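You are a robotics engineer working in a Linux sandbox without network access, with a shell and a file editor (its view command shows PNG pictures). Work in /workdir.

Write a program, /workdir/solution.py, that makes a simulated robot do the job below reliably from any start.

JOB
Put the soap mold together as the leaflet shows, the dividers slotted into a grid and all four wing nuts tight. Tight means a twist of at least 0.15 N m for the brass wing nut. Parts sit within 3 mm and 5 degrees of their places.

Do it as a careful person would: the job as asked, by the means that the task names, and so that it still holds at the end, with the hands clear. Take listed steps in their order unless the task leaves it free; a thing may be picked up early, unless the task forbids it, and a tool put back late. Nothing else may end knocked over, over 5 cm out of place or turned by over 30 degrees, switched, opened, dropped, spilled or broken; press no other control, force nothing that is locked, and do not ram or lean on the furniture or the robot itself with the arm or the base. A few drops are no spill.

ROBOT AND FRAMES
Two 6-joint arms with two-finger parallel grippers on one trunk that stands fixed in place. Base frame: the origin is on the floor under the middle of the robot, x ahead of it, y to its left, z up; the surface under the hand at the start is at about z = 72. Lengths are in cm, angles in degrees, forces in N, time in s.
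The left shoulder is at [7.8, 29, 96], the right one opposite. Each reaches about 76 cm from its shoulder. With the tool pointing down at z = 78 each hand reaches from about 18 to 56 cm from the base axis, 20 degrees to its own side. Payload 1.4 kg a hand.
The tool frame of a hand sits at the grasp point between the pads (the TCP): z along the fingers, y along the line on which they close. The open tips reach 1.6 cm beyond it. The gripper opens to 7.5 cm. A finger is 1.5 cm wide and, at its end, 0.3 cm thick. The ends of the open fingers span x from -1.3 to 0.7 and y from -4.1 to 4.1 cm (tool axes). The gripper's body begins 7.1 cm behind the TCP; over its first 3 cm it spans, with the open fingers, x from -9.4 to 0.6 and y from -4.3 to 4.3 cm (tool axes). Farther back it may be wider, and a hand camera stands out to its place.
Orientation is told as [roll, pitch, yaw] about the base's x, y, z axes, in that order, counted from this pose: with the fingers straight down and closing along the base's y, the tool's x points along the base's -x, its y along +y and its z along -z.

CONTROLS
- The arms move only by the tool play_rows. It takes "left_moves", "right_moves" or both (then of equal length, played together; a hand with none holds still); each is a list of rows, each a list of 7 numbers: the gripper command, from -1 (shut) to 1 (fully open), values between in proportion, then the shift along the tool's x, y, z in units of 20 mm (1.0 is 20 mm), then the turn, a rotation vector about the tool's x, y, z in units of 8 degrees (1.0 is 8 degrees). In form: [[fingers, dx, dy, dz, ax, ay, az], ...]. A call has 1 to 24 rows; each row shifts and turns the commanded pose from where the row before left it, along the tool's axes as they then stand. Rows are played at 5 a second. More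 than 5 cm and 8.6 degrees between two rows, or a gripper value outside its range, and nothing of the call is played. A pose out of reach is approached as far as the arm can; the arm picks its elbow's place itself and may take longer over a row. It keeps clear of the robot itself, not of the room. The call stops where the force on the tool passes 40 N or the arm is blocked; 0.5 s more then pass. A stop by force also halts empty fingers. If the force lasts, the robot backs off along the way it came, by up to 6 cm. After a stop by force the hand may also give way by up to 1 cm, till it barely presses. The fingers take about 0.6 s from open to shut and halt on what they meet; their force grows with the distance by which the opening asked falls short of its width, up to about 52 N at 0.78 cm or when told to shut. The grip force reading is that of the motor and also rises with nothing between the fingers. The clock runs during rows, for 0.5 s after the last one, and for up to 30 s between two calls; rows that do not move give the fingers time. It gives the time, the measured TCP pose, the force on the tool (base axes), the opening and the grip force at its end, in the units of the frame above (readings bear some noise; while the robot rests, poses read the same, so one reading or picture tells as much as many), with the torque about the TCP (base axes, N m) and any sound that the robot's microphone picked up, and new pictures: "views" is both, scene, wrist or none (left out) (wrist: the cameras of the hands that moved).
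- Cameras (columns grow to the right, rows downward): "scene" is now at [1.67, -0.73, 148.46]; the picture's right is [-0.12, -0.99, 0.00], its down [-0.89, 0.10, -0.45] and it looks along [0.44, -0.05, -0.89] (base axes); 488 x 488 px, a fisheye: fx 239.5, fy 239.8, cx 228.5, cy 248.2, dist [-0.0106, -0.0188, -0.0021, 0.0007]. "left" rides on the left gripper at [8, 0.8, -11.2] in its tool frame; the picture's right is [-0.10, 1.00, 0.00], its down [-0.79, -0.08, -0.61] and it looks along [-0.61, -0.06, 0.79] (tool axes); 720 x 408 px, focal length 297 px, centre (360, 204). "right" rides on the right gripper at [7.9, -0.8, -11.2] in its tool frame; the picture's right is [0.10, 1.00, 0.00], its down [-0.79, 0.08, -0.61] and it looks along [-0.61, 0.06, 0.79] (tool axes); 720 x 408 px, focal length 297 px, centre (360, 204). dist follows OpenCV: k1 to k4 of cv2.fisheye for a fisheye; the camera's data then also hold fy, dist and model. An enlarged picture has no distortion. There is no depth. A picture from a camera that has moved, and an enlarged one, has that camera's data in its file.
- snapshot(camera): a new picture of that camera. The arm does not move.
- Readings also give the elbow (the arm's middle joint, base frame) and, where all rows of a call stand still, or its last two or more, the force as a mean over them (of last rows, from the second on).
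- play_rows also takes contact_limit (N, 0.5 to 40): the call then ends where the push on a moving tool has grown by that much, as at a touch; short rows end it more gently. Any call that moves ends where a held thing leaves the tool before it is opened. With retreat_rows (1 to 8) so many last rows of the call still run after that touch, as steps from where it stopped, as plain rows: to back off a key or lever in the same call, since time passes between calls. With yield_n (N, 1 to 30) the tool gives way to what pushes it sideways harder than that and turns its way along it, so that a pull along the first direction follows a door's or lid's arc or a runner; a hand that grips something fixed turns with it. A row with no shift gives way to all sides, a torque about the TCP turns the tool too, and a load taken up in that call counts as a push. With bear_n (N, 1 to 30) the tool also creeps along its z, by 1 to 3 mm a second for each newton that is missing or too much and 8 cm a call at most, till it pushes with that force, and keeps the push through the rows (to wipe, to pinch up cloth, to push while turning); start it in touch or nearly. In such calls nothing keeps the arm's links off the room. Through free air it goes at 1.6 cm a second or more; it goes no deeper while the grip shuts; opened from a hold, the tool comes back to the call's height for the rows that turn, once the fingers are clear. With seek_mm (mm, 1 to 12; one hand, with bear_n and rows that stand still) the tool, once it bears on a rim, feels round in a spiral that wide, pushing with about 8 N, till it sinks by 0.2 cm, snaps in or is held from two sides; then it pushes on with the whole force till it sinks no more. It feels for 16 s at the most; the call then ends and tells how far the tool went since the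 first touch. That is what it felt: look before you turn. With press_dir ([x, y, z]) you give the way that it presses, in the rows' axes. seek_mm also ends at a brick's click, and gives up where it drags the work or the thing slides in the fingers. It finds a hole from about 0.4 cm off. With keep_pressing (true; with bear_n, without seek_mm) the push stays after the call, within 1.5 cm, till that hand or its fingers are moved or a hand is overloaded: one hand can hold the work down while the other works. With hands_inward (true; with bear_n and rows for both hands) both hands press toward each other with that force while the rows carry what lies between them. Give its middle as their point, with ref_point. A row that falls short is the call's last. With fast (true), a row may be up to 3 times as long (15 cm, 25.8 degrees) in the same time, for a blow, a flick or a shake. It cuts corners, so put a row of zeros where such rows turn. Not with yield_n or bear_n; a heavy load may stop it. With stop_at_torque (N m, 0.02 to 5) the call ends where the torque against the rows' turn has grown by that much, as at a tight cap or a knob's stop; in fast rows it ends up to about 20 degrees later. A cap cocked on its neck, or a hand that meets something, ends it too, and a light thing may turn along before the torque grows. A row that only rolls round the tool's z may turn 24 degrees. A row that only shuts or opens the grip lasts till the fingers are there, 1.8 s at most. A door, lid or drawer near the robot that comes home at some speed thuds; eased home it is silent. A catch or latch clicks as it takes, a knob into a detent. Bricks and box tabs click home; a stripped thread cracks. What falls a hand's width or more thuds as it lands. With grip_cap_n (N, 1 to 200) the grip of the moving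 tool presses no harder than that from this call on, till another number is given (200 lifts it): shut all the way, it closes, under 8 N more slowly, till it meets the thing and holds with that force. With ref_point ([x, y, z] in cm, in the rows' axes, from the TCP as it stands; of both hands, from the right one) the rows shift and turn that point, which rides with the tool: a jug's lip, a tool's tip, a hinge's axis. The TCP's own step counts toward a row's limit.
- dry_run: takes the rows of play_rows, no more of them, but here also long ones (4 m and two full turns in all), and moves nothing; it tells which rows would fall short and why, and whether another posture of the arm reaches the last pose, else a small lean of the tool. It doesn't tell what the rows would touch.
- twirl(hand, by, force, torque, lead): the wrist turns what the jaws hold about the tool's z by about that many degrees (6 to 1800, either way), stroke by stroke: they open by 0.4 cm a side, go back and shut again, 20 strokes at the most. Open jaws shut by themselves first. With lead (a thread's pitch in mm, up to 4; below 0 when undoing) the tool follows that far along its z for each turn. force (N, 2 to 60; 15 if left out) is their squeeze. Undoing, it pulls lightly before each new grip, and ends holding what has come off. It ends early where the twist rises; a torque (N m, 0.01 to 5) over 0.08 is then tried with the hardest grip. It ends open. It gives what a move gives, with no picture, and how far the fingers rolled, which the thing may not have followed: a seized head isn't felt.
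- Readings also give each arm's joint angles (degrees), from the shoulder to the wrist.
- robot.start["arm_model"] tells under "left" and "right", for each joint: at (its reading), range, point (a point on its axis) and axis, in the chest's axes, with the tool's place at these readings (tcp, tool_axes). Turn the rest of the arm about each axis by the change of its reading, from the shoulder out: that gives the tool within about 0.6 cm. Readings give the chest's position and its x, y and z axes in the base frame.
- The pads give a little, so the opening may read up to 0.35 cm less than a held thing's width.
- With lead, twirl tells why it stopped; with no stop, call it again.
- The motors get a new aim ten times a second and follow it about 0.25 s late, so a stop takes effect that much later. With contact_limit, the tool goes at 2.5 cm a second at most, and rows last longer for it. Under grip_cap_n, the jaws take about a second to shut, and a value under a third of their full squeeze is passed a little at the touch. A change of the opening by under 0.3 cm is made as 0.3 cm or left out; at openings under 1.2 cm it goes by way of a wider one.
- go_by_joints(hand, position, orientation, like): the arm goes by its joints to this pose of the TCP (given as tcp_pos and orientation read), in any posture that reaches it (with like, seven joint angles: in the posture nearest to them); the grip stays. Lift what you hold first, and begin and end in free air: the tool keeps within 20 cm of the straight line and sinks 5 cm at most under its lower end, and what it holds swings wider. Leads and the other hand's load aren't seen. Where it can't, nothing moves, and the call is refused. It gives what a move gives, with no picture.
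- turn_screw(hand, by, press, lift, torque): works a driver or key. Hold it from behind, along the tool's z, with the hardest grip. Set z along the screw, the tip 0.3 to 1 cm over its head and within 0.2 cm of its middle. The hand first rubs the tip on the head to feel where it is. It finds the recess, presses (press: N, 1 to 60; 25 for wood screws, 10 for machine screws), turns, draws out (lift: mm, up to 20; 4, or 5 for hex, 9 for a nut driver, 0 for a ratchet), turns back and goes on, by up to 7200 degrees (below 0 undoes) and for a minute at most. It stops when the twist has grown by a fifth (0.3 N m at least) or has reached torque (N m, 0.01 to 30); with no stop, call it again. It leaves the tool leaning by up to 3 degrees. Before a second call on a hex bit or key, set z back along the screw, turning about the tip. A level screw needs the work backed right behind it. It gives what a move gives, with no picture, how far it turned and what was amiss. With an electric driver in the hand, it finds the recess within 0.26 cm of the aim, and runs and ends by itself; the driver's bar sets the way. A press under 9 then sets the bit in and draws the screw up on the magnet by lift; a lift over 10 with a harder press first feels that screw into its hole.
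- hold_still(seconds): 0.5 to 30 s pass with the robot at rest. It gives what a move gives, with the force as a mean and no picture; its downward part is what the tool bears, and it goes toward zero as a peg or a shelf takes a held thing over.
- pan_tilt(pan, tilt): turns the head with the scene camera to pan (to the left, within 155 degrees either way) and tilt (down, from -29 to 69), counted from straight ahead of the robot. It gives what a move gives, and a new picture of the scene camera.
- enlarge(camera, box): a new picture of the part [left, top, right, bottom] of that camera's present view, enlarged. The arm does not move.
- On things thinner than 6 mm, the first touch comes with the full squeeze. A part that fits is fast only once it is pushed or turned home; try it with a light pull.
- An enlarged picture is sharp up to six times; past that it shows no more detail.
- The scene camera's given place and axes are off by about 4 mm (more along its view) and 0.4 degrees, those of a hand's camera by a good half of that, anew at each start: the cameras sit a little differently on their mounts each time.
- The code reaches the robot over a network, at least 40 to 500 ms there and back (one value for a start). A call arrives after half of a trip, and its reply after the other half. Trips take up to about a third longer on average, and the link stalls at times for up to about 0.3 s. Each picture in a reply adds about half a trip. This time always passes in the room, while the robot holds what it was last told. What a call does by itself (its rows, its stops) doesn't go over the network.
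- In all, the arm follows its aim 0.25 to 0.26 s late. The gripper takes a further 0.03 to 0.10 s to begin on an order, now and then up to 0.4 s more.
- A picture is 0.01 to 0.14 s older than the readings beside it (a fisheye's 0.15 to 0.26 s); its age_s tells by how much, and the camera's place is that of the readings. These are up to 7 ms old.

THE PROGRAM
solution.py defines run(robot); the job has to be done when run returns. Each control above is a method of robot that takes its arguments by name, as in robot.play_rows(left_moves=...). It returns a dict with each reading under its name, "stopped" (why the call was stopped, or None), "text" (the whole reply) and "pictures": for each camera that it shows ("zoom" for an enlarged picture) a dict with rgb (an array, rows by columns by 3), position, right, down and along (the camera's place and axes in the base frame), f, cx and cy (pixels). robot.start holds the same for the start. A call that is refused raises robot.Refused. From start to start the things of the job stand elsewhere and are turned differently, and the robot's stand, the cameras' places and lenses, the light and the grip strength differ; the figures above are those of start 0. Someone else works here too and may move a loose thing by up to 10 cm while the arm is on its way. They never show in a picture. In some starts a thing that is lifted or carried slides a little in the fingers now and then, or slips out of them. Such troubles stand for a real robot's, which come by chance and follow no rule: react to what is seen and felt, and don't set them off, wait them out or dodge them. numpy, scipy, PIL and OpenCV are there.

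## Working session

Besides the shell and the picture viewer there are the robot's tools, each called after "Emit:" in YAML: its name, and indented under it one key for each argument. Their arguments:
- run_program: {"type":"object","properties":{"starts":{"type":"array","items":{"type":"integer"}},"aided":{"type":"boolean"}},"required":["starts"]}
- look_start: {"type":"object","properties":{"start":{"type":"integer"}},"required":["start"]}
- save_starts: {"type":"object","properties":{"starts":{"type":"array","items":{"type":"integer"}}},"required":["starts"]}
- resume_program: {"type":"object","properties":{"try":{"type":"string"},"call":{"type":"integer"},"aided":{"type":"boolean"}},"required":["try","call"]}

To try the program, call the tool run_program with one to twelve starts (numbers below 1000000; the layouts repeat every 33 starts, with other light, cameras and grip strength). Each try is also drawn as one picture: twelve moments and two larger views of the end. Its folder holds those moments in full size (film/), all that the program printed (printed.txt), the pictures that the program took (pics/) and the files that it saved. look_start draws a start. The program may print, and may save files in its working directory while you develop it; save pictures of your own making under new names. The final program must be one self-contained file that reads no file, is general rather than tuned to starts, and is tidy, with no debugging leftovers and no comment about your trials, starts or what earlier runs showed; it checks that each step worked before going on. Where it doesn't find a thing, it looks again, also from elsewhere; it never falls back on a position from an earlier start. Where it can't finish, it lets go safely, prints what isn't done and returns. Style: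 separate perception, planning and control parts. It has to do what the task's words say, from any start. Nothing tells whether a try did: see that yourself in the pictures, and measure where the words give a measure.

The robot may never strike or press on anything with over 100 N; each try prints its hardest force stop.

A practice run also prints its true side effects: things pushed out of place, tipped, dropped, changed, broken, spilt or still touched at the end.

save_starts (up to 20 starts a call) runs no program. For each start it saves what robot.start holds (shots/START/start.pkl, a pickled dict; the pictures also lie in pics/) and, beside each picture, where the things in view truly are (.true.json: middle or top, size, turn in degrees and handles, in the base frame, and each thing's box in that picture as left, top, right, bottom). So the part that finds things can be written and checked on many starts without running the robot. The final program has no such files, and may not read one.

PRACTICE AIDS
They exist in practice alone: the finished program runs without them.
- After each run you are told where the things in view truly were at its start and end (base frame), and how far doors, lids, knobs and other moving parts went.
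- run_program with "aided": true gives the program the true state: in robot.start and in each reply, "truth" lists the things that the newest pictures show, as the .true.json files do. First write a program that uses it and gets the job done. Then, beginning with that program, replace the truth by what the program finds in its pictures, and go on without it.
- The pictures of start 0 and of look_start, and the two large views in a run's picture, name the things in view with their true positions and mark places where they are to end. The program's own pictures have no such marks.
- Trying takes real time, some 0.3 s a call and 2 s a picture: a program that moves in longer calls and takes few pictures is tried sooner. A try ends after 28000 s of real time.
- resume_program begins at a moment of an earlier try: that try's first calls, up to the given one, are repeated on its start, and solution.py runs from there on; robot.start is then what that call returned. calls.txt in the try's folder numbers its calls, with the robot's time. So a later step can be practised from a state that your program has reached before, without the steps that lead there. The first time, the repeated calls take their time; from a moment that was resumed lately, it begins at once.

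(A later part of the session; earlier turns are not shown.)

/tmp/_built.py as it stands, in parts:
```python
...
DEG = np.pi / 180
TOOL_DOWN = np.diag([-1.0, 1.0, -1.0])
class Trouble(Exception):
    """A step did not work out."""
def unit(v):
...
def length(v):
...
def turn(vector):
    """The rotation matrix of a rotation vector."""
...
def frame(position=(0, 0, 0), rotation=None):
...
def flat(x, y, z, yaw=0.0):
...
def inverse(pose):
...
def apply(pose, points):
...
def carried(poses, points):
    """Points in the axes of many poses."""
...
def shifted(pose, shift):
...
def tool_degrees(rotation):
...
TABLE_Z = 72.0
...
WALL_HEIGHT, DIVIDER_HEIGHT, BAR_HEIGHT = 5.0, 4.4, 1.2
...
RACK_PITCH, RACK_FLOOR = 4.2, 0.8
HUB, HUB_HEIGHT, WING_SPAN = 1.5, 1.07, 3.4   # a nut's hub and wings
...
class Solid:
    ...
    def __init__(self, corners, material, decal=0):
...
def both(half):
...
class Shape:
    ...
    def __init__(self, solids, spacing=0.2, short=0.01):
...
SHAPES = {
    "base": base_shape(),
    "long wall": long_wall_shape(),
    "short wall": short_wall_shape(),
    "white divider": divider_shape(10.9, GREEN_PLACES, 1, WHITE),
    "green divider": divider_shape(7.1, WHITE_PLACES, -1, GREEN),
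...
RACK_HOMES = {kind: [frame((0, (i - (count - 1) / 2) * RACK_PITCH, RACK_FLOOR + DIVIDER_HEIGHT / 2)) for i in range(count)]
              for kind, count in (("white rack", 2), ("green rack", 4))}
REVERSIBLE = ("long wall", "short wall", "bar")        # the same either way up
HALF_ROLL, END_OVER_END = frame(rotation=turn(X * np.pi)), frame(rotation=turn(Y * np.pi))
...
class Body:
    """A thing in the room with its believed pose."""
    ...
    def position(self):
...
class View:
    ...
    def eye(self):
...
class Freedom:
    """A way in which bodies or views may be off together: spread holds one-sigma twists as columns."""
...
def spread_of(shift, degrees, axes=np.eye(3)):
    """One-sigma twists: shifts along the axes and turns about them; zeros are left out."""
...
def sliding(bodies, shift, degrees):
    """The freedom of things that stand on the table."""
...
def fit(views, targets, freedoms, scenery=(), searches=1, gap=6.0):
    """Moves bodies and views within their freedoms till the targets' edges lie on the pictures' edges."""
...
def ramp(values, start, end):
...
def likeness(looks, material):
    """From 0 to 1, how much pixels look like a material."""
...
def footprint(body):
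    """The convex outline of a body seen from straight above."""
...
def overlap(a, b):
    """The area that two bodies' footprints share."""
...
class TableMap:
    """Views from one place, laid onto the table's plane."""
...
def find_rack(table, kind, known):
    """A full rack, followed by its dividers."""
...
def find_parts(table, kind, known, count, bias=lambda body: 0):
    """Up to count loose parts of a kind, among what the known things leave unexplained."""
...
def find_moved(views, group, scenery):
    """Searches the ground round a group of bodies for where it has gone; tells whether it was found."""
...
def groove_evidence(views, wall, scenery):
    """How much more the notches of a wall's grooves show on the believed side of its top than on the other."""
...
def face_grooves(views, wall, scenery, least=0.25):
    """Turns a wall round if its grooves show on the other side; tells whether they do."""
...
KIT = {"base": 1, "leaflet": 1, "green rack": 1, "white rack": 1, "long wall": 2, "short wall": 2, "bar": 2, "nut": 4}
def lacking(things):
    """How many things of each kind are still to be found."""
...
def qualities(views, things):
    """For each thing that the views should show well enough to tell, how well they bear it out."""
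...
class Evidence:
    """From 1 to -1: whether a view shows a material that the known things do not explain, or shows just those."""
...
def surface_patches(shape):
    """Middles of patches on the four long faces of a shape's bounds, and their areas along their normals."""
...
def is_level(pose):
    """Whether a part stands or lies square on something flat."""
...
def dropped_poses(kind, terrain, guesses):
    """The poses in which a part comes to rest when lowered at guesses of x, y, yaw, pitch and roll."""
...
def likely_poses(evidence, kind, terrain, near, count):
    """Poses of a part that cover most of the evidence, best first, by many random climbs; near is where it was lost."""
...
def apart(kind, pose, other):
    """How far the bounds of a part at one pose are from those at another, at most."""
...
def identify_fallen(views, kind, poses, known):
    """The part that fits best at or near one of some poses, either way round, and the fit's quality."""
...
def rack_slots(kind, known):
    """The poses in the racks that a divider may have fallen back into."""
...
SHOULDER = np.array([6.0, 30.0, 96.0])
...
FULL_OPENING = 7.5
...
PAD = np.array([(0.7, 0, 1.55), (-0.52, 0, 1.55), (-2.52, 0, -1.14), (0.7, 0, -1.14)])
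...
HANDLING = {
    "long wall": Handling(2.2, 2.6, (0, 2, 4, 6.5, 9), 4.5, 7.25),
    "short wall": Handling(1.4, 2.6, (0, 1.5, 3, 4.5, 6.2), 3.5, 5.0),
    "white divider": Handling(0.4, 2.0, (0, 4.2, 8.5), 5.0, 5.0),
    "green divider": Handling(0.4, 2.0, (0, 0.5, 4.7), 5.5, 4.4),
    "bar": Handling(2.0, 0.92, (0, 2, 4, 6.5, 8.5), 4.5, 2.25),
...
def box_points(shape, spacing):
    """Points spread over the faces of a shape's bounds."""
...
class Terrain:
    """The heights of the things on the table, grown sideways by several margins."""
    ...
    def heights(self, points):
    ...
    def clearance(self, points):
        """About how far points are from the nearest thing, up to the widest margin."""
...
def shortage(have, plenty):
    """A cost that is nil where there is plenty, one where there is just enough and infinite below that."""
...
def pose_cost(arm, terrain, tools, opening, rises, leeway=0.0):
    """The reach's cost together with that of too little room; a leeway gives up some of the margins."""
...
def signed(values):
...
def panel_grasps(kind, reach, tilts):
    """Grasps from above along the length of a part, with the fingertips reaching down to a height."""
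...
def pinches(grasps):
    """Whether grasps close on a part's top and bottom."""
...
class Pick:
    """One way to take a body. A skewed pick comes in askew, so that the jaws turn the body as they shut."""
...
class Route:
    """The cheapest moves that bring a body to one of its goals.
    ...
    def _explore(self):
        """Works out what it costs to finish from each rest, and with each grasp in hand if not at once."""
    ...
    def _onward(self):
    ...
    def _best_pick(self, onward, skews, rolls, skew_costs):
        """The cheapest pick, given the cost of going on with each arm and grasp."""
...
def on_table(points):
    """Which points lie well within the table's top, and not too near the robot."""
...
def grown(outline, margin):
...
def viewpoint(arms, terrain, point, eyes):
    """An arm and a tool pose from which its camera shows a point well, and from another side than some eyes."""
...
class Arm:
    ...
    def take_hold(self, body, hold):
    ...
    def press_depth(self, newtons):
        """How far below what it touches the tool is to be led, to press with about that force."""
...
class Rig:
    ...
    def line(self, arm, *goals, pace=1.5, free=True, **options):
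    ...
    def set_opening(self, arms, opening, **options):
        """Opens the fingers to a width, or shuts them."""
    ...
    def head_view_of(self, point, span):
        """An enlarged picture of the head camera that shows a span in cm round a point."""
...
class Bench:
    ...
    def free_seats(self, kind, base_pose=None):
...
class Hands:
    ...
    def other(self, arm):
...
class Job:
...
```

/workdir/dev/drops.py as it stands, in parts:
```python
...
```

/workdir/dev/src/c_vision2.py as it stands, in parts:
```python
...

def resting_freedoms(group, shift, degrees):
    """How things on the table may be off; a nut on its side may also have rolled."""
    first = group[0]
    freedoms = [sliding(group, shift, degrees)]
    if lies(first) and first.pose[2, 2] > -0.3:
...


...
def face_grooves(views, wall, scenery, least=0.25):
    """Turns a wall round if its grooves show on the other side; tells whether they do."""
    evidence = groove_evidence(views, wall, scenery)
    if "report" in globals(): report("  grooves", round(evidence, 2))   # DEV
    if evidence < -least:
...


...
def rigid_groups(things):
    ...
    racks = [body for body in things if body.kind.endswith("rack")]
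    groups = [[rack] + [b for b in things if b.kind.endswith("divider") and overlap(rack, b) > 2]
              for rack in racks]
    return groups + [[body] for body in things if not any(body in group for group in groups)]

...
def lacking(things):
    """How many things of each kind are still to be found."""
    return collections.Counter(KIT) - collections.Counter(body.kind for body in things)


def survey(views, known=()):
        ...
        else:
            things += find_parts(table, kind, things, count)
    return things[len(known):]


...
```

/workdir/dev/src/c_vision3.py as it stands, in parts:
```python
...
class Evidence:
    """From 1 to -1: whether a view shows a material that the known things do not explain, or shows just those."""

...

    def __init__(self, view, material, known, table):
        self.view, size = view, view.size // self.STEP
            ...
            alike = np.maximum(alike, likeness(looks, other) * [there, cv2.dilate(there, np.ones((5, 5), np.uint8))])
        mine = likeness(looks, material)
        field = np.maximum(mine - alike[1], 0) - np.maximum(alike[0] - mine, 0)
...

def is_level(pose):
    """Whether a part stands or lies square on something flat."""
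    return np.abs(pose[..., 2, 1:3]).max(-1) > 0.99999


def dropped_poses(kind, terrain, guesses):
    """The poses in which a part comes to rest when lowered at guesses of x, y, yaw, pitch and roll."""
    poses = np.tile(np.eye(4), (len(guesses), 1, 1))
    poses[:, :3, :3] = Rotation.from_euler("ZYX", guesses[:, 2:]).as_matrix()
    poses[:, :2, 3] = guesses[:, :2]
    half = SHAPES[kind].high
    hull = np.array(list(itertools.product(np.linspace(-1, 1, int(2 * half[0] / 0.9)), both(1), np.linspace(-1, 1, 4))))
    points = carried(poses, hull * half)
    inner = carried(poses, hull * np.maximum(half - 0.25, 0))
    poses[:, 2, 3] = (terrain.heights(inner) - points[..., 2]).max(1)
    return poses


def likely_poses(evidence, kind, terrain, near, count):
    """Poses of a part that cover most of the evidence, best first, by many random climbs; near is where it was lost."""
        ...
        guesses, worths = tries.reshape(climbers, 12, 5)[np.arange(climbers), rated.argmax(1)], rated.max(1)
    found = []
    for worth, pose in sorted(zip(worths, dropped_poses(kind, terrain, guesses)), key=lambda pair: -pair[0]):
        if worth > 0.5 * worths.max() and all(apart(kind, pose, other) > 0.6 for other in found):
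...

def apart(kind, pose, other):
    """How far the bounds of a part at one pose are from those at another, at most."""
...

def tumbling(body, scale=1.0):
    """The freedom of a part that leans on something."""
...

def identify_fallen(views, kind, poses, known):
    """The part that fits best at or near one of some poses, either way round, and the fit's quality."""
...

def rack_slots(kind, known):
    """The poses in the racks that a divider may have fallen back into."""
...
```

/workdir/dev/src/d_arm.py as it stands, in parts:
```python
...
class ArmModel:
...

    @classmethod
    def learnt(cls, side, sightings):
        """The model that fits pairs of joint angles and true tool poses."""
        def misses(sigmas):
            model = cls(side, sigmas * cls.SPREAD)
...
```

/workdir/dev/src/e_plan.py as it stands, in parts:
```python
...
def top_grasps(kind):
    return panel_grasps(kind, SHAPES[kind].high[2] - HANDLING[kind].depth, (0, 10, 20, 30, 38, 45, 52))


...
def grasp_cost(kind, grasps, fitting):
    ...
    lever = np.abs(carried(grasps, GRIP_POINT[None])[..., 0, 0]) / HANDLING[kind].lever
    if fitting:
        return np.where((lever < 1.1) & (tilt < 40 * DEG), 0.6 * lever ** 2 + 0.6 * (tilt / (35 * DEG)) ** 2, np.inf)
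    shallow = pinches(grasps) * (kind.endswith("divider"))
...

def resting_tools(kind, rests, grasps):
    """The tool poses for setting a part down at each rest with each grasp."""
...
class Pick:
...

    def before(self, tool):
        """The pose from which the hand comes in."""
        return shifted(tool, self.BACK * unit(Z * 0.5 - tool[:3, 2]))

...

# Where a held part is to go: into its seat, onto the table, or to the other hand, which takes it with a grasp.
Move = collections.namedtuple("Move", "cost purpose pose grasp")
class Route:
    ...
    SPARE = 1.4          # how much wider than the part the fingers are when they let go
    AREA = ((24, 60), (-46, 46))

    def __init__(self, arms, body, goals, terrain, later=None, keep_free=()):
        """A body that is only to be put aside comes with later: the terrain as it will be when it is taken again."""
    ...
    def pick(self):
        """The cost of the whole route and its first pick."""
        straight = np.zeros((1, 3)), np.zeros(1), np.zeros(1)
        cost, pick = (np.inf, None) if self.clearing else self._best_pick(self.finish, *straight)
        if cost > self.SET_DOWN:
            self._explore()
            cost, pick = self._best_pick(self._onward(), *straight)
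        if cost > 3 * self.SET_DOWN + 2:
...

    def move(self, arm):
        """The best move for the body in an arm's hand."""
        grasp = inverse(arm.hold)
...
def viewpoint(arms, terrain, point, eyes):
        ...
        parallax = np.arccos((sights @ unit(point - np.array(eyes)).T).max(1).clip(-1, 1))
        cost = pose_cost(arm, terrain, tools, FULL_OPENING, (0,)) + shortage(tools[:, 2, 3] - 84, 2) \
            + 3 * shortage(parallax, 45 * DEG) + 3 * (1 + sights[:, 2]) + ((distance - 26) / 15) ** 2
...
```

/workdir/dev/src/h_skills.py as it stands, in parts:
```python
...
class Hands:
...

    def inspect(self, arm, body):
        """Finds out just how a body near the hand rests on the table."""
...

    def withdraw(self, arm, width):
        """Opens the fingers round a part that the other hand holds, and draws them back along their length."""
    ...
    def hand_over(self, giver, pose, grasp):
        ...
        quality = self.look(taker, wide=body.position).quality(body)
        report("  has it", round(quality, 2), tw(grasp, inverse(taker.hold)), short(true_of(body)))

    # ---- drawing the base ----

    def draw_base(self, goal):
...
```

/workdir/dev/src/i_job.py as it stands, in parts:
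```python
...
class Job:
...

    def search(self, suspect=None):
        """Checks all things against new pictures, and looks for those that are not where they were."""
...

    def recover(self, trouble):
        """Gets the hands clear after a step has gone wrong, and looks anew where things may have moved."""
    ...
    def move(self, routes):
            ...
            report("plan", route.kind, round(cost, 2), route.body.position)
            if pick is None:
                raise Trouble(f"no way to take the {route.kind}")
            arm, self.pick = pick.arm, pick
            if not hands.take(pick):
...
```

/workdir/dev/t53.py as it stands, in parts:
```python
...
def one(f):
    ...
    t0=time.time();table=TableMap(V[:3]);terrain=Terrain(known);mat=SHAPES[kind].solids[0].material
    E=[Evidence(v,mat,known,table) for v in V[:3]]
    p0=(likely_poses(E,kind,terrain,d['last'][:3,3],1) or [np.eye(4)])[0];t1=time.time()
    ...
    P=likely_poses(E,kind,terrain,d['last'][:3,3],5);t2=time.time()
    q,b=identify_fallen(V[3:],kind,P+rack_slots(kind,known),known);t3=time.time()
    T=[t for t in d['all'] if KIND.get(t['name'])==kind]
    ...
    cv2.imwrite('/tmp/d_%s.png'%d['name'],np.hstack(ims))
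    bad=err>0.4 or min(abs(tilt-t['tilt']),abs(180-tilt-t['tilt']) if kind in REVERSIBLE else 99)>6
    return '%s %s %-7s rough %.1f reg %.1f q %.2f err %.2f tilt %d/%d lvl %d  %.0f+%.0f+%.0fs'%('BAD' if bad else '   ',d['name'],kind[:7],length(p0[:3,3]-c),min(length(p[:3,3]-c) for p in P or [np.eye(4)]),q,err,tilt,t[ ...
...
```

View /tmp/m.png

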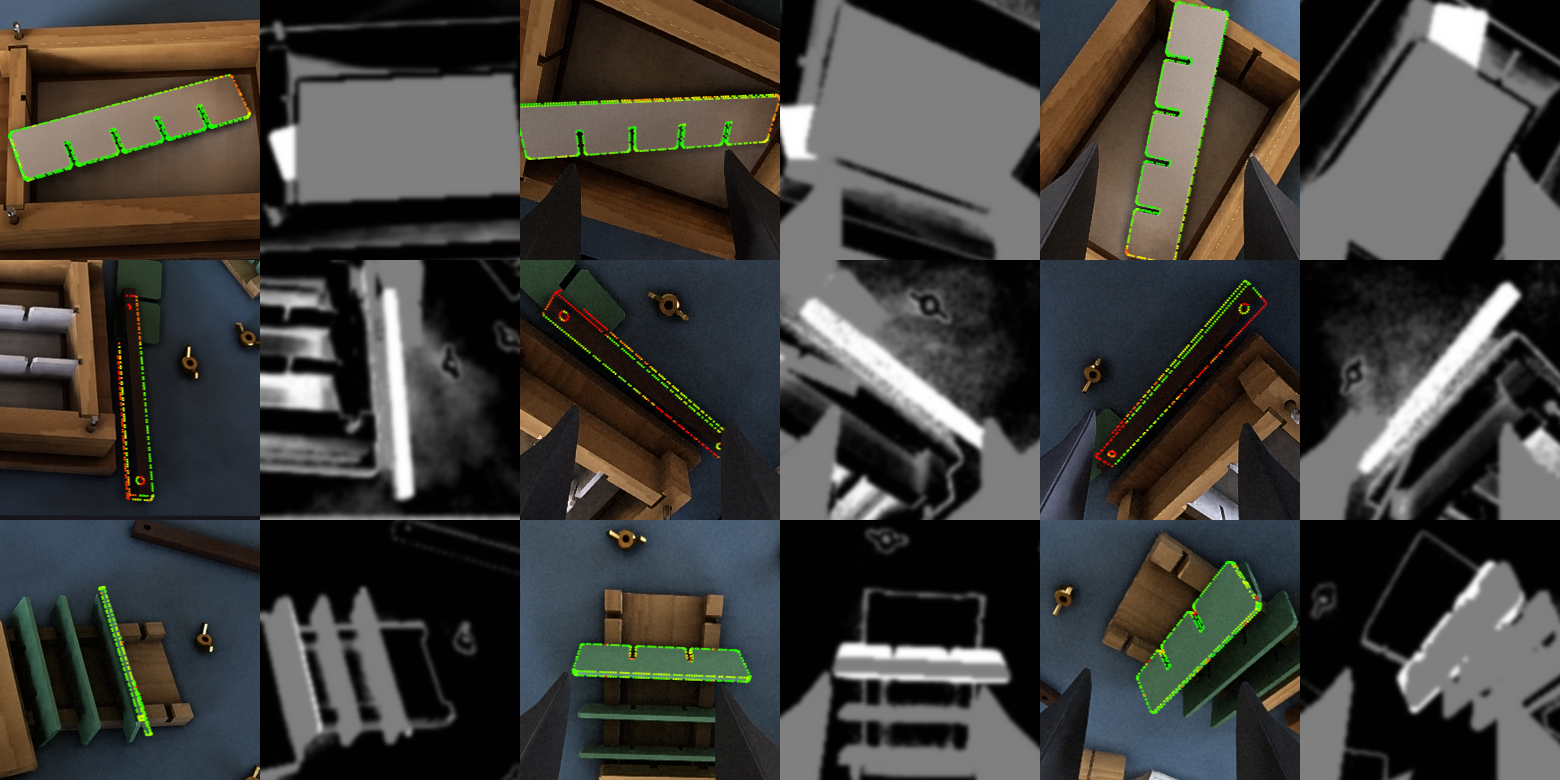

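```bash
cd /workdir/dev; cat > p.py <<'EOF'
from ed import *
between('c3','''    found = []
    for worth, pose in sorted(zip(worths''','''def apart(''','''    order = np.argsort(-worths)
    guesses = guesses[order[worths[order] > 0.5 * worths.max()]]
    squared = [np.r_[guess[:3], guess[3] * keep, roll] for guess in guesses[:1] for keep in (0, 1) for roll in (0, np.pi / 2)]
    found = []
    for pose in dropped_poses(kind, terrain, np.vstack([guesses[:1], *squared, guesses[1:]])) if len(guesses) else ():
        if all(apart(kind, pose, other) > 0.6 for other in found):
            found.append(pose)
    return found


''')
sub('c3','def likely_poses(evidence, kind, terrain, near, count):','def likely_poses(evidence, kind, terrain, near):')
between('c3','def identify_fallen(','def rack_slots(','''def identify_fallen(views, kind, known, table, terrain, near):
    """The part that best explains views from several sides, and the quality of its fit."""
    evidence = [Evidence(view, kind, known, table) for view in views]
    middles, areas = surface_patches(SHAPES[kind])
    poses = likely_poses(evidence, kind, terrain, near)[:8] + rack_slots(kind, known)
    rated = []
    for pose, flip in itertools.product(poses, (np.eye(4), HALF_ROLL)[:1 + (kind != "bar")]):
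        for free in (False, True)[not is_level(pose):]:
            body = Body(kind, pose @ flip)
            if kind in REVERSIBLE and body.pose[2, 2] < 0:
                body.pose = body.pose @ END_OVER_END
            match = fit(views, [body], [tumbling(body) if free else sliding([body], 0.3, 1.5)], known, 2, gap=4.0)
            worth = sum(e.worth(apply(body.pose, middles), areas @ body.pose[:3, :3].T) for e in evidence)
            rated.append((match.quality() - 0.04 * free - 0.03 * (body.pose[2, 2] < -0.5), worth, body))
    enough = max(0.3 * max([worth for _, worth, _ in rated], default=0), 12)
    return max(((quality * ramp(worth, 0, enough), body) for quality, worth, body in rated),
               key=lambda pair: pair[0], default=(0, None))


''')
sub('c3','''    def __init__(self, view, material, known, table):''','''    def __init__(self, view, kind, known, table):''')
sub('c3','''        mine = likeness(looks, material)''','''        mine = likeness(looks, SHAPES[kind].solids[0].material)''')
sub('c3','''whether a view shows a material that the known things do not explain, or shows just those."""''','''whether a view shows a kind's colour where no known thing explains it, or just those things."""''')
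between('c3','def is_level(pose):','def dropped_poses','')
between('c3','def tumbling(','def identify_fallen','')
sub('c2','''def resting_freedoms(group, shift, degrees):
    """How things on the table may be off; a nut on its side may also have rolled."""
    first = group[0]
''','''def is_level(pose):
    """Whether a part stands or lies square on something flat."""
    return np.abs(pose[..., 2, 1:3]).max(-1) > 0.99999


def tumbling(body):
    """The freedom of a part that leans on something."""
    return Freedom([body], body.position, spread_of(0.3, (5, 1.5, 1.5), body.pose[:3, :3]))


def resting_freedoms(group, shift, degrees):
    """How things on the table may be off; a nut on its side may also have rolled."""
    first = group[0]
    if first.kind != "nut" and not is_level(first.pose):
        return [tumbling(first)]
''')
sub('c2','''    groups = [[rack] + [b for b in things if b.kind.endswith("divider") and overlap(rack, b) > 2]
              for rack in racks]
''','''    slotted = [body for body in things if body.kind.endswith("divider") and is_level(body.pose)
               and abs(body.position[2] - TABLE_Z - RACK_FLOOR - DIVIDER_HEIGHT / 2) < 0.05]
    groups = [[rack] + [body for body in slotted if overlap(rack, body) > 2] for rack in racks]
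''')
sub('c2','''    """How many things of each kind are still to be found."""
    return collections.Counter(KIT) - collections.Counter(body.kind for body in things)
''','''    """How many things of each kind are still to be found; the dividers come with their rack."""
    kinds = collections.Counter(body.kind for body in things)
    dividers = {rack.replace("rack", "divider"): len(homes) for rack, homes in RACK_HOMES.items() if kinds[rack]}
    return collections.Counter({**KIT, **dividers}) - kinds
''')
sub('c2','''        else:
            things += find_parts(table, kind, things, count)
''','''        elif kind in KIT:
            things += find_parts(table, kind, things, count)
''')
sub('c2','''    evidence = groove_evidence(views, wall, scenery)
    if "report"''','''    evidence = 0.0 if wall.pose[2, 2] < 0.6 else groove_evidence(views, wall, scenery)
    if "report"''')
sub('e','shortage(tools[:, 2, 3] - 84, 2)','shortage(tools[:, 2, 3] - 86, 1)')
# hands
sub('h','''    def inspect(self, arm, body):''','''    def look_round(self, point):
        """Views of a place from the head and from two more sides."""
        views = []
        for _ in range(2):
            eyes = [view.eye for view in views] or [self.rig.fisheye["position"]]
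            arm, tool = viewpoint(self.rig.arms, self.bench.terrain(), point, eyes)
            arm.opening = FULL_OPENING
            if not views:
                self.park(arm)
                self.park(self.other(arm))
                views.append(self.rig.head_view_of(point, 44))
            self.travel(arm, tool)
            self.look(arm)
            views.append(self.views[0])
        return views

    def inspect(self, arm, body):''')
sub('h','''        report("  has it", round(quality, 2), tw(grasp, inverse(taker.hold)), short(true_of(body)))
''','''        report("  has it", round(quality, 2), tw(grasp, inverse(taker.hold)), short(true_of(body)))
        if body.kind.endswith("wall") and face_grooves(self.views, body, self.bench.things, 0.15):
            taker.take_hold(body, inverse(taker.tool) @ body.pose)
''')
between('i','    def search(self, suspect=None):','    def recover(self','''    def take_stock(self, views, suspect):
        """Checks all things against new views; gives the parts that are gone, and the groups that have moved."""
        bench, missed, moved = self.bench, [], []
        rated = qualities(views, bench.things)
        for group in bench.groups():
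            doubted = [body for body in group if body.kind in HANDLING and body not in bench.fitted
                       and (body is suspect or rated.get(body, 1) < 0.2) and all(arm.load is not body for arm in self.arms)]
            worth = np.mean([rated[body] for body in group if body in rated] or [1])
            if group[0].kind in HANDLING or worth >= (0.35 if suspect in group else 0.2):
                missed += doubted
            elif not find_moved(views, group, bench.things):
                missed += doubted
                moved += [group] * (group[0] is bench.base)
        report("lost", [(b.kind, round(rated.get(b, -1), 2)) for b in missed], [g[0].kind for g in moved])
        bench.things[:] = [body for body in bench.things if body not in missed]
        return missed, moved

    def find_fallen(self, table, kind, near):
        """Looks from three sides at the likeliest places for a part, however it lies; gives it in a list if found."""
        known, terrain, visited = self.bench.things, self.bench.terrain(), []
        evidence = [Evidence(view, kind, known, table) for view in table.views]
        places = [pose[:3, 3] for pose in likely_poses(evidence, kind, terrain, near)]
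        for place in places[:1] + [np.r_[near[:2], TABLE_Z + 3]] + places[1:]:
            if len(visited) < 3 and all(length(place - other) > 7 for other in visited):
                visited.append(place)
                views = self.hands.look_round(place)
                quality, body = identify_fallen(views, kind, known, table, terrain, place)
                report("  fallen", place, round(quality, 2), body and (body.position, body.pose[2, :3], short(true_of(body))))
                if quality > 0.35:
                    if kind.endswith("wall"):
                        face_grooves(views, body, known, 0.15)
                    return [body]
        return []

    def search(self, suspect=None):
        """Checks all things against new pictures, and looks for those that are not where they were."""
        bench = self.bench

        def add(finds):
            for body in finds:
                body.setbacks = [setback for old in missed if overlap(old, body) > 0 for setback in old.setbacks]
                bench.things.append(body)
                report("found", number, body.kind, body.position, body.pose[2, 2].round(1))

        for number, views in enumerate(self.outlooks()):
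            table = TableMap(views)
            if number == 0:
                missed, moved = self.take_stock(views, suspect)
                for body in missed:
                    if body.kind != "nut":
                        add(self.find_fallen(table, body.kind, body.position))
            else:
                moved = [group for group in moved if not find_moved(views, group, bench.things)]
            for kind, count in lacking(bench.things).items():
                if kind.endswith("rack"):
                    add(find_rack(table, kind, bench.things))
                elif kind in KIT.keys() & HANDLING.keys():
                    add(find_parts(table, kind, bench.things, count, lambda find: self.bias(find, missed)))
            if not moved and not lacking(bench.things).keys() - {"leaflet"}:
                return
        raise Trouble("not found: " + ", ".join([group[0].kind for group in moved] + list(lacking(bench.things))))

''')
EOF
python3 p.py
sed -i 's/E=\[Evidence(v,mat,known,table) for v in V\[:3\]\]/E=[Evidence(v,kind,known,table) for v in V[:3]]/; s/terrain,d\[.last.\]\[:3,3\],1)/terrain,d["last"][:3,3])/; s/Evidence(v,mat,/Evidence(v,kind,/; s/terrain,d\[.last.\]\[:3,3\],5)/terrain,d["last"][:3,3])/; s/identify_fallen(V\[3:\],kind,P+rack_slots(kind,known),known)/identify_fallen(V[3:],kind,known,table,terrain,np.array(d["truth"]["centre"]))/; s/bad=err>0.4/bad=err>1.5/' t53.py; sed -i 's/    c=np.array(t\[.centre.\]);/    if b is None: return "BAD none "+d["name"]\n&/' t53.py;  OMP_NUM_THREADS=1 timeout 570 python3 t53.py | awk '/BAD/{print} !/BAD/{printf "%s %s ", $1, $(NF-8)}'; echo; grep -h " plan " ../runs/040_*/trace.txt | awk '{c=$(NF-3); for(i=4;i<=NF;i++) if($i ~ /^[0-9.]+$|inf/){c=$i;break}; if (c+0>5.5||c=="inf") print $4,$5,$6,$7,$8}' | tr '\n'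 ';'
```

```text
74.1 q BAD 74.2 white d rough 0.1 reg 88.8 q 0.00 err 1.04 tilt 0/90 lvl 1  1+1+1s
74.3 q 74.4 q 75.1 q 75.2 q 75.3 q 75.4 q 76.1 q 76.2 q 76.3 q 76.4 q 77.1 q 77.2 q 77.4 q 78.1 q 78.2 q 78.4 q 79.1 q 79.2 q 79.4 q 80.1 q 80.2 q 80.3 q 81.1 q 81.2 q 81.3 q 81.4 q 81.5 q 82.1 q 82.2 q 82.3 q 82.4 q 83.1 q 83.2 q BAD 83.4 green d rough 3.1 reg 6.5 q 0.47 err 7.52 tilt 90/0 lvl 1  1+1+3s
84.1 q 84.2 q 84.3 q 84.4 q 84.5 q 
short wall 5.55 [ 67.85;short wall 7.74 [73.99 -5.74;short wall 8.43 [ 76.32;short wall 5.92 [ 71.13;nut 7.9 [ 67.49 -25.26;short wall 5.53 [ 67.86;bar 8.63 [68.31 51.6 72.6;nut 7.95 [ 69.34 -11.51;nut 8.67 [ 69.73 -25.67;nut 14.08 [69.48 8.64 72.74];nut 14.09 [69.23 8.07 72.71];nut 17.38 [69.34 8.06 72.73];nut inf [35.71 29.51 73.13];nut inf [35.71 29.51 73.13];nut inf [35.71 29.51 73.13];nut inf [35.71 29.51 73.13];nut inf [35.71 29.51 73.13];nut inf [35.71 29.51 73.13];nut inf [35.71 29.51 73.13];nut inf [35.71 29.51 73.13];nut inf [35.71 29.51 73.13];nut inf [35.71 29.51 73.13];nut inf [35.71 29.51 73.13];nut inf [35.71 29.51 73.13];nut inf [35.71 29.51 73.13];nut inf [35.71 29.51 73.13];nut inf [35.71 29.51 73.13];nut inf [35.71 29.51 73.13];nut inf [35.71 29.51 73.13];nut inf [35.71 29.51 73.13];nut inf [35.71 29.51 73.13];nut inf [35.71 29.51 73.13];nut inf [35.71 29.51 73.13];nut inf [35.71 29.51 73.13];nut inf [35.71 29.51 73.13];nut inf [35.71 29.51 73.13];nut inf [35.71 29.51 73.13];
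```

```bash
cd /workdir/dev; cat > p.py <<'EOF'
from ed import *
sub('h','''viewpoint(self.rig.arms, self.bench.terrain(), point, eyes)''','''viewpoint([arm for arm in self.rig.arms if not arm.load], self.bench.terrain(), point, eyes)''')
sub('e','''    return panel_grasps(kind, SHAPES[kind].high[2] - HANDLING[kind].depth, (0, 10, 20, 30, 38, 45, 52))
''','''    """Grasps from above; a divider that stands close to another can also be taken by its very edge."""
    top = SHAPES[kind].high[2]
    grasps = panel_grasps(kind, top - HANDLING[kind].depth, (0, 10, 20, 30, 38, 45, 52))
    return np.concatenate([grasps, panel_grasps(kind, top - 0.9, (0, 20, 35))]) if kind.endswith("divider") else grasps
''')
between('e','''    if fitting:
        return np.where((lever''','''def resting_tools''','''    depth = (carried(grasps, PAD)[..., 2] * np.sign(grasps[..., 2:3, 2])).max(-1) + SHAPES[kind].high[2]
    shallow = 3 * np.clip(HANDLING[kind].depth - 0.4 - depth, 0, None) ** 2 * ~pinches(grasps)
    if fitting:
        return np.where((lever < 1.1) & (tilt < 40 * DEG), 0.6 * lever ** 2 + 0.6 * (tilt / (35 * DEG)) ** 2 + shallow, np.inf)
    thin = pinches(grasps) * kind.endswith("divider")
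    return 0.15 * lever ** 2 + (0.3 + 1.5 * thin) * (slant / (45 * DEG)) ** 2 + shallow


''')
sub('e','''# Where a held part is to go:''','''class Drags:
    """Ways to press the shut fingertips on a body and draw it along, out of a corner or toward the robot."""

    TIPS = np.array(list(itertools.product((-0.52, 0.7), both(0.24), [1.55])))
    SHIFTS = np.array([far * turn(Z * way) @ X for far in (2.5, 5, 8, 12) for way in np.arange(0, 360, 20) * DEG])
    COST = 3.0

    def __init__(self, arms, body, terrain):
        self.arms, self.body, self.terrain = arms, body, terrain
        self.touches = [self._touches(arm) for arm in arms]

    def _touches(self, arm):
        """The best tool poses with the fingertips on the body's top, and their costs."""
        body, top = self.body, Terrain([self.body])
        outward = np.arctan2(*(body.position - SHOULDER * (1, arm.side, 1))[1::-1])
        ways = [(tilt, frame(rotation=turn(Z * (outward + yaw * DEG)) @ turn(-Y * tilt * DEG) @ TOOL_DOWN @ turn(Z * roll * DEG)))
                for yaw in (0, -20, 20) for tilt in (0, 15, 30, 45, 55, 62, 68) for roll in range(0, 360, 45)]
        tools, costs = [], []
        for share in (0,) if body.kind == "nut" else signed((0, 0.4, 0.8)):
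            point = apply(body.pose, X * share * body.shape.high[0] + Z * HUB_HEIGHT / 2 * (body.kind == "nut"))
            point[2] = top.heights(point + 0.3 * np.array([X, -X, Y, -Y])).max()
            for tilt, way in ways:
                tips = apply(way, self.TIPS)
                tools.append(shifted(way, point - np.r_[tips.mean(0)[:2], tips[:, 2].min()]))
                costs.append(share ** 2 + (tilt / 60) ** 2)
        tools = np.array(tools)
        costs = costs + pose_cost(arm, self.terrain, tools, 0.0, (-0.5, 2), 0.1)
        for other, grasp in body.setbacks:
            costs += (other is arm) * (np.abs(tools - body.pose @ grasp).max((1, 2)) < 0.5)
        best = np.argsort(costs)[:60]
        return tools[best], costs[best]

    def awkwardness(self, shifts):
        """How hemmed in and how far out of easy reach the body is after some shifts."""
        points = apply(self.body.pose, box_points(self.body.shape, 1.5)) + shifts[:, None]
        points[..., 2] = TABLE_Z
        hemmed = (1 - self.terrain.clearance(points).clip(0) / 3) ** 2
        middles = self.body.position + shifts
        reach = np.min([np.linalg.norm((middles - SHOULDER * (1, arm.side, 1))[:, :2], axis=1) for arm in self.arms], 0)
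        return 4 * hemmed.mean(1) + hemmed.max(1) + (reach - 44).clip(0) / 5 + (26 - middles[:, 0]).clip(0) / 3

    def shifts(self):
        """A choice of shifts that leave the body better placed and run it into nothing, with its awkwardness then."""
        shape = self.body.shape
        core = apply(self.body.pose, box_points(shape, 0.8).clip(shape.low + 0.19, shape.high - 0.19))
        hits = [(self.terrain.heights(core + self.SHIFTS[:, None] * share) > core[:, 2] + 0.2).sum(1)
                for share in np.linspace(0, 1, 11)]
        edge = on_table(core + self.SHIFTS[:, None]).mean(1) >= on_table(core).mean()
        awkward = self.awkwardness(self.SHIFTS)
        good = (np.max(hits, 0) <= hits[0]) & edge & (awkward < self.awkwardness(np.zeros((1, 3))) - 0.1)
        chosen = []
        for index in np.nonzero(good)[0][np.argsort(awkward[good])]:
            if all(length(self.SHIFTS[index] - other) > 3 for other, _ in chosen):
                chosen.append((self.SHIFTS[index], awkward[index]))
        return chosen[:10]

    def best(self, shift):
        """The cost of the best drag by a shift, and that drag; a tall part topples unless it goes lengthwise."""
        options = []
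        for arm, (tools, costs) in zip(self.arms, self.touches):
            costs = costs + np.max([pose_cost(arm, self.terrain, moved(tools, shift * share), 0.0, (-0.5, 2), 0.1)
                                    for share in (0.3, 0.65, 1)], 0)
            options.append((costs.min(), Drag(arm, self.body, tools[costs.argmin()], shift)))
        cost, drag = min(options, key=lambda option: option[0])
        tall = self.body.kind not in ("nut", "bar") and not self.body.fallen
        return cost + self.COST + 0.05 * length(shift) + 10 * tall * abs(unit(shift) @ self.body.pose[:3, 1]), drag


Drag = collections.namedtuple("Drag", "arm body tool shift")

# Where a held part is to go:''')
sub('e','''    def move(self, arm):
        """The best move''','''    def drag(self):
        """The cost of the whole route if the body is first dragged to where it is easier to take, and that drag."""
        self._explore()
        body, options = self.body, [(np.inf, None)]
        drags = Drags(self.arms, body, self.terrain)
        for shift, awkwardness in drags.shifts():
            cost, drag = drags.best(shift)
            if np.isfinite(cost):
                self.body = Body(self.kind, shifted(body.pose, shift))
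                onward = self._best_pick(self._onward(), *self.STRAIGHT)[0]
                options.append((cost + min(onward, 25) + awkwardness * (0.3 if onward < 25 else 3), drag))
        self.body = body
        return min(options, key=lambda option: option[0])

    def move(self, arm):
        """The best move''')
sub('e','''        straight = np.zeros((1, 3)), np.zeros(1), np.zeros(1)
        cost, pick = (np.inf, None) if self.clearing else self._best_pick(self.finish, *straight)
''','''        cost, pick = (np.inf, None) if self.clearing else self._best_pick(self.finish, *self.STRAIGHT)
''')
sub('e','''self._best_pick(self._onward(), *straight)''','''self._best_pick(self._onward(), *self.STRAIGHT)''')
sub('e','''    AREA = ((24, 60), (-46, 46))
''','''    AREA = ((24, 60), (-46, 46))
    STRAIGHT = np.zeros((1, 3)), np.zeros(1), np.zeros(1)          # no skew, no roll and no cost for them
''')
sub('h','''    def withdraw(self, arm, width):''','''    def drag(self, drag):
        """Presses the shut fingers on a body, draws it along and finds out how it has come to rest."""
        arm, body, start = drag.arm, drag.body, drag.body.position
        arm.opening = 3.0
        self.travel(arm, Pick.before(drag.tool))
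        self.inspect(arm, body)
        report("drag", arm.hand, body.kind, body.position - start, drag.shift, tool_degrees(drag.tool[:3, :3]), short(true_of(body)))
        if length(body.position - start) > 1.5:
            return
        tool = shifted(drag.tool, body.position - start)
        body.setbacks.append((arm, inverse(body.pose) @ tool))
        self.rig.set_opening([arm], 0)
        self.line(arm, Pick.before(tool), shifted(tool, Z * 0.5), pace=0.8)
        self.touch_down(arm, tool, 2.5)
        pressed = shifted(tool, Z * (arm.tool[2, 3] - tool[2, 3] - arm.press_depth(3.0)))
        self.line(arm, pressed, shifted(pressed, drag.shift), pace=0.5, free=False)
        report("  dragged", tw(shifted(tool, drag.shift), arm.tool), self.rig.reply[arm.hand + "_ft_force"])
        body.pose = shifted(body.pose, drag.shift)
        self.back_off(arm)
        self.rig.set_opening([arm], 3.0)
        self.inspect(arm, body)
        report("  now", body.position - start, short(true_of(body)))
        if length(body.position - start) > 1.5:
            body.setbacks = []

    def withdraw(self, arm, width):''')
sub('e','''    def before(self, tool):
        """The pose from which the hand comes in."""
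        return shifted(tool, self.BACK * unit(Z * 0.5 - tool[:3, 2]))''','''    @classmethod
    def before(cls, tool):
        """The pose from which the hand comes in."""
        return shifted(tool, cls.BACK * unit(Z * 0.5 - tool[:3, 2]))''')
sub('i','''            if pick is None:
                raise Trouble(f"no way to take the {route.kind}")
''','''            cost += 2.0 * len(route.body.setbacks)
            if cost > 9:
                rival, drag = min((route.drag() for route in routes), key=lambda option: option[0])
                report("  or drag", round(rival, 2))
                if rival < cost:
                    self.pick = None
                    return hands.drag(drag)
            if pick is None:
                raise Trouble(f"no way to take the {route.kind}")
''')
EOF
python3 p.py; cat > t55.py <<'EOF'
from drops import *
from multiprocessing import Pool
cv2.setNumThreads(1)
def one(f):
    d=load_drop(f);kind=d['kind']
    if kind=='nut' or d['name']=='74.2': return None
    run=f.split('/')[-2];n=int(glob.glob(os.path.dirname(f)+'/state_*drop'+d['name'][-1]+'.pkl')[0].split('state_')[1][:4])
    rig,bench=state_only(run,n)
    for a in rig.arms: a.trim=np.eye(4)
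    V=d['views'];known=bench.things+[b for b in d['gone'] if b.position[1]<70]
    q,b=identify_fallen(V[3:],kind,known,TableMap(V[:3]),Terrain(known),np.array(d['truth']['centre']))
    t0=time.time()
    r=Route(rig.arms,b,sum(bench.free_seats(kind),[]),Terrain(bench.things),None,[grown(footprint(bench.base),3)])
    c,p=r.pick();t1=time.time();s='%s %s up%.1f z%.1f: %.1f'%(d['name'],kind[:7],b.pose[2,2],b.position[2],c)
    if c>9:
        c2,g=r.drag();s+=' drag %.1f %s (%.0f+%.0fs)'%(c2,g and g.shift[:2].round(),t1-t0,time.time()-t1)
    return s if c>3 else None
if __name__=='__main__':
    print('\n'.join(r for r in Pool(2).map(one,FILES,1) if r))
EOF
OMP_NUM_THREADS=1 timeout 570 python3 t55.py
```

```text
74.1 short w up0.0 z72.7: 10.2 drag 34.6 [1. 5.] (8+0s)
74.3 green d up1.0 z76.2: 3.6
75.1 short w up0.0 z75.0: 4.9
76.2 green d up0.0 z72.2: inf drag 8.2 [-1.  2.] (2+0s)
77.1 white d up-0.1 z77.2: 3.8
77.4 green d up0.1 z73.6: 4.6
79.2 white d up-0.0 z72.2: 4.1
79.4 bar up-0.0 z72.8: 5.7
81.3 white d up-0.0 z74.6: inf drag 9.2 [-6. 10.] (4+1s)
82.1 short w up0.0 z72.7: 5.2
82.3 green d up0.0 z72.2: 4.2
83.2 bar up0.0 z73.0: 6.7
83.4 green d up0.0 z72.2: 5.5
84.2 short w up0.5 z73.8: 5.4
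```

```bash
cd /workdir; wc -l dev/src/*; ls dev; cat dev/mk.sh; cat dev/e22.py; cat dev/e23.py; cat dev/e27.py
```

```text
   118 dev/src/a_geometry.py
   213 dev/src/b_models.py
   347 dev/src/c_vision.py
   365 dev/src/c_vision2.py
   136 dev/src/c_vision3.py
   154 dev/src/d_arm.py
   843 dev/src/e_plan.py
   279 dev/src/f_control.py
    67 dev/src/g_calib.py
   651 dev/src/h_skills.py
   312 dev/src/i_job.py
  3485 total
bak
calls.py
drops.py
e1.py
e10.py
e11.py
e12.py
e13.py
e14.py
e15.py
e16.py
e17.py
e18.py
e19.py
e2.py
e20.py
e21.py
e22.py
e23.py
e24.py
e25.py
e26.py
e27.py
e3.py
e4.py
e5.py
e6.py
e7.py
e8.py
e9.py
ed.py
explib.py
explib2.py
hist.py
kin.py
layouts.pkl
lib.py
mk.sh
mont.py
p.py
plot.py
rig.py
src
sum.py
t1.py
t1.txt
t10.py
t11.py
t12.py
t13.py
t14.py
t15.py
t16.py
t17.py
t18.py
t19.py
t2.py
t20.py
t21.py
t22.py
t23.py
t24.py
t25.py
t26.py
t27.py
t28.py
t29.py
t3.py
t30.py
t31.py
t32.py
t33.py
t34.py
t35.py
t36.py
t37.py
t38.py
t39.py
t4.py
t40.py
t41.py
t42.py
t43.py
t44.py
t45.py
t46.py
t47.py
t48.py
t5.py
t50.py
t51.py
t52.py
t53.py
t54.py
t55.py
t6.py
t7.py
t8.py
t9.py
tr.sh
#!/bin/sh
# usage: mk.sh eN [state.pkl ...]
cd /workdir; E=$1; shift; cat dev/src/*.py dev/rig.py > solution.py
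python3 -c "
import base64,sys,pickle,zlib
print('import base64,zlib\nSTATES=pickle.loads(zlib.decompress(base64.b64decode(%r)))'%base64.b64encode(zlib.compress(pickle.dumps([pickle.load(open(f,'rb')) for f in sys.argv[1:]]))))" "$@" >> solution.py
cat dev/explib2.py dev/$E.py >> solution.py; python3 -m py_compile solution.py
def go(robot):
    MAX_CALLS[0]=1500;MAX_WALL[0]=3600
    job_run(robot)
def go(robot):
    MAX_CALLS[0]=700;MAX_WALL[0]=1500
    job=resumed_job(robot)
    try: job.run();print('DONE')
    except Trouble as e: job.give_up(e)
def dump_view(v): return dict(picture=v.picture,pose=v.pose,blockers=v._blockers and [(b.shape,b.pose) for b in v.blockers],veils=[(b.shape,b.pose) for b in v.veils],tint=v.tint)
def go(robot):
    MAX_CALLS[0]=700;MAX_WALL[0]=2400
    job=Job(robot);rig=job.rig
    seed=int(abs(robot.start['left_tcp_pos'][0]*1000+robot.start['right_tcp_pos'][1]*77))
    rng=np.random.default_rng(seed);mode=seed%4
    job.get_bearings();job.bring_base_near();hands,bench=job.hands,job.bench
    for kind in ORDER[:mode]: job.persist(lambda:job.fit_next(kind),20)
    drops=[['long wall','short wall','white divider','green divider','bar'],['short wall','white divider','green divider','bar'],['white divider','green divider','bar','green divider'],['green divider','bar','nut','green divider']][mode]
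    gone=[]
    for kind in drops:
        try:
            routes=[job.route(b,bench.base.pose,None,[grown(footprint(bench.base),3)]) for b in bench.loose(kind) if b not in gone]
            for _ in range(3):
                (cost,pick),route=min(((r.pick(),r) for r in routes),key=lambda o:o[0][0])
                if hands.take(pick): break
            arm,body=pick.arm,pick.body;origin=body.pose
            move=route.move(arm)
            goal=shifted(move.pose,Z*(HANDLING[kind].level+1.1 if move.purpose=='fit' else 2))@inverse(arm.hold)
            legs=way_through_air(arm,bench.terrain(body),arm.joints_for(goal))
            path=[s for leg,pace in zip(legs,(2.0,3.0,2.0)) if np.abs(leg[-1]-leg[0]).max()>0.002 for s in spaced(arm.side,leg,pace)]
            n=int(rng.uniform(0.1,1)*len(path))+1
            cmds=arm.commands_along(path[:n+2])
            rows=[]
            for i,c in enumerate(cmds):
                if i==max(len(cmds)-4,0): arm.opening=arm.width+1.0
                rows.append(arm.row_to(c))
            for i in range(0,len(rows),24): rig._read(robot.play_rows(**{arm.hand+'_moves':rows[i:i+24]}))
            last=body.pose;arm.load=arm.hold=None;rig.pause(1.0)
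            gone.append(body);bench.things.remove(body)
            hands.back_off(arm);hands.park(arm)
            V=rig.overview();T=[]
            rig.head_view([20,100,440,400]);T=robot.truth
            known=[b.position for b in bench.things]+[b.position for b in gone[:-1]]
            c=[t for t in T if NAMES[kind] in t['name'] and 'holder' not in t['name']]
            t=max(c,key=lambda t:min([length(np.array(t['centre'])-b.position) for b in bench.things+gone[:-1] if b.kind==kind],default=0))
            p=np.array(t['centre']);print('DROP',kind,n,len(path),last[:3,3],short(t),t['foot_top_z'])
            body.pose=frame(p,turn(Z*t['yaw']*DEG)@turn(X*t['tilt']*DEG))
            V.append(rig.head_view_of(p,40));eyes=[V[0].eye]
            for _ in range(2):
                a,tool=viewpoint(rig.arms,bench.terrain(),p,eyes);a.opening=7.5
                hands.travel(a,tool);hands.look(a);V.append(hands.views[0]);eyes.append(V[-1].eye)
            pickle.dump(dict(kind=kind,truth=t,all=T,last=last,origin=origin,things=[(b.kind,b.pose) for b in bench.things],fitted=[bench.things.index(b) for b in bench.fitted],gone=[(b.kind,b.pose) for b in gone[:-1]],
                views=[dict(picture={k:v_ for k,v_ in v.picture.items()},pose=v.pose,tint=rig.tint if i<4 else [a for a in rig.arms if length(v.eye-eyes[i-3])<1e-6 or 1][0].tint,looks0=v.looks[0,0],
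                  blockers=[(SH.index(b.shape),b.pose) for b in v.blockers],veils=[(SH.index(b.shape),b.pose) for b in v.veils]) for i,v in enumerate(V)]),open('drop_%d.pkl'%len(gone),'wb'))
            save_state(rig,bench,'drop%d'%len(gone))
        except Trouble as e:
            print('T',kind,e)
            for a in rig.arms:
                job.get_clear(a)
                if a.load: hands.let_go(a,5)
SH=[FINGERS[-1],FINGERS[1],PALM,CAMERA_STICK]+ARM_LINKS
```

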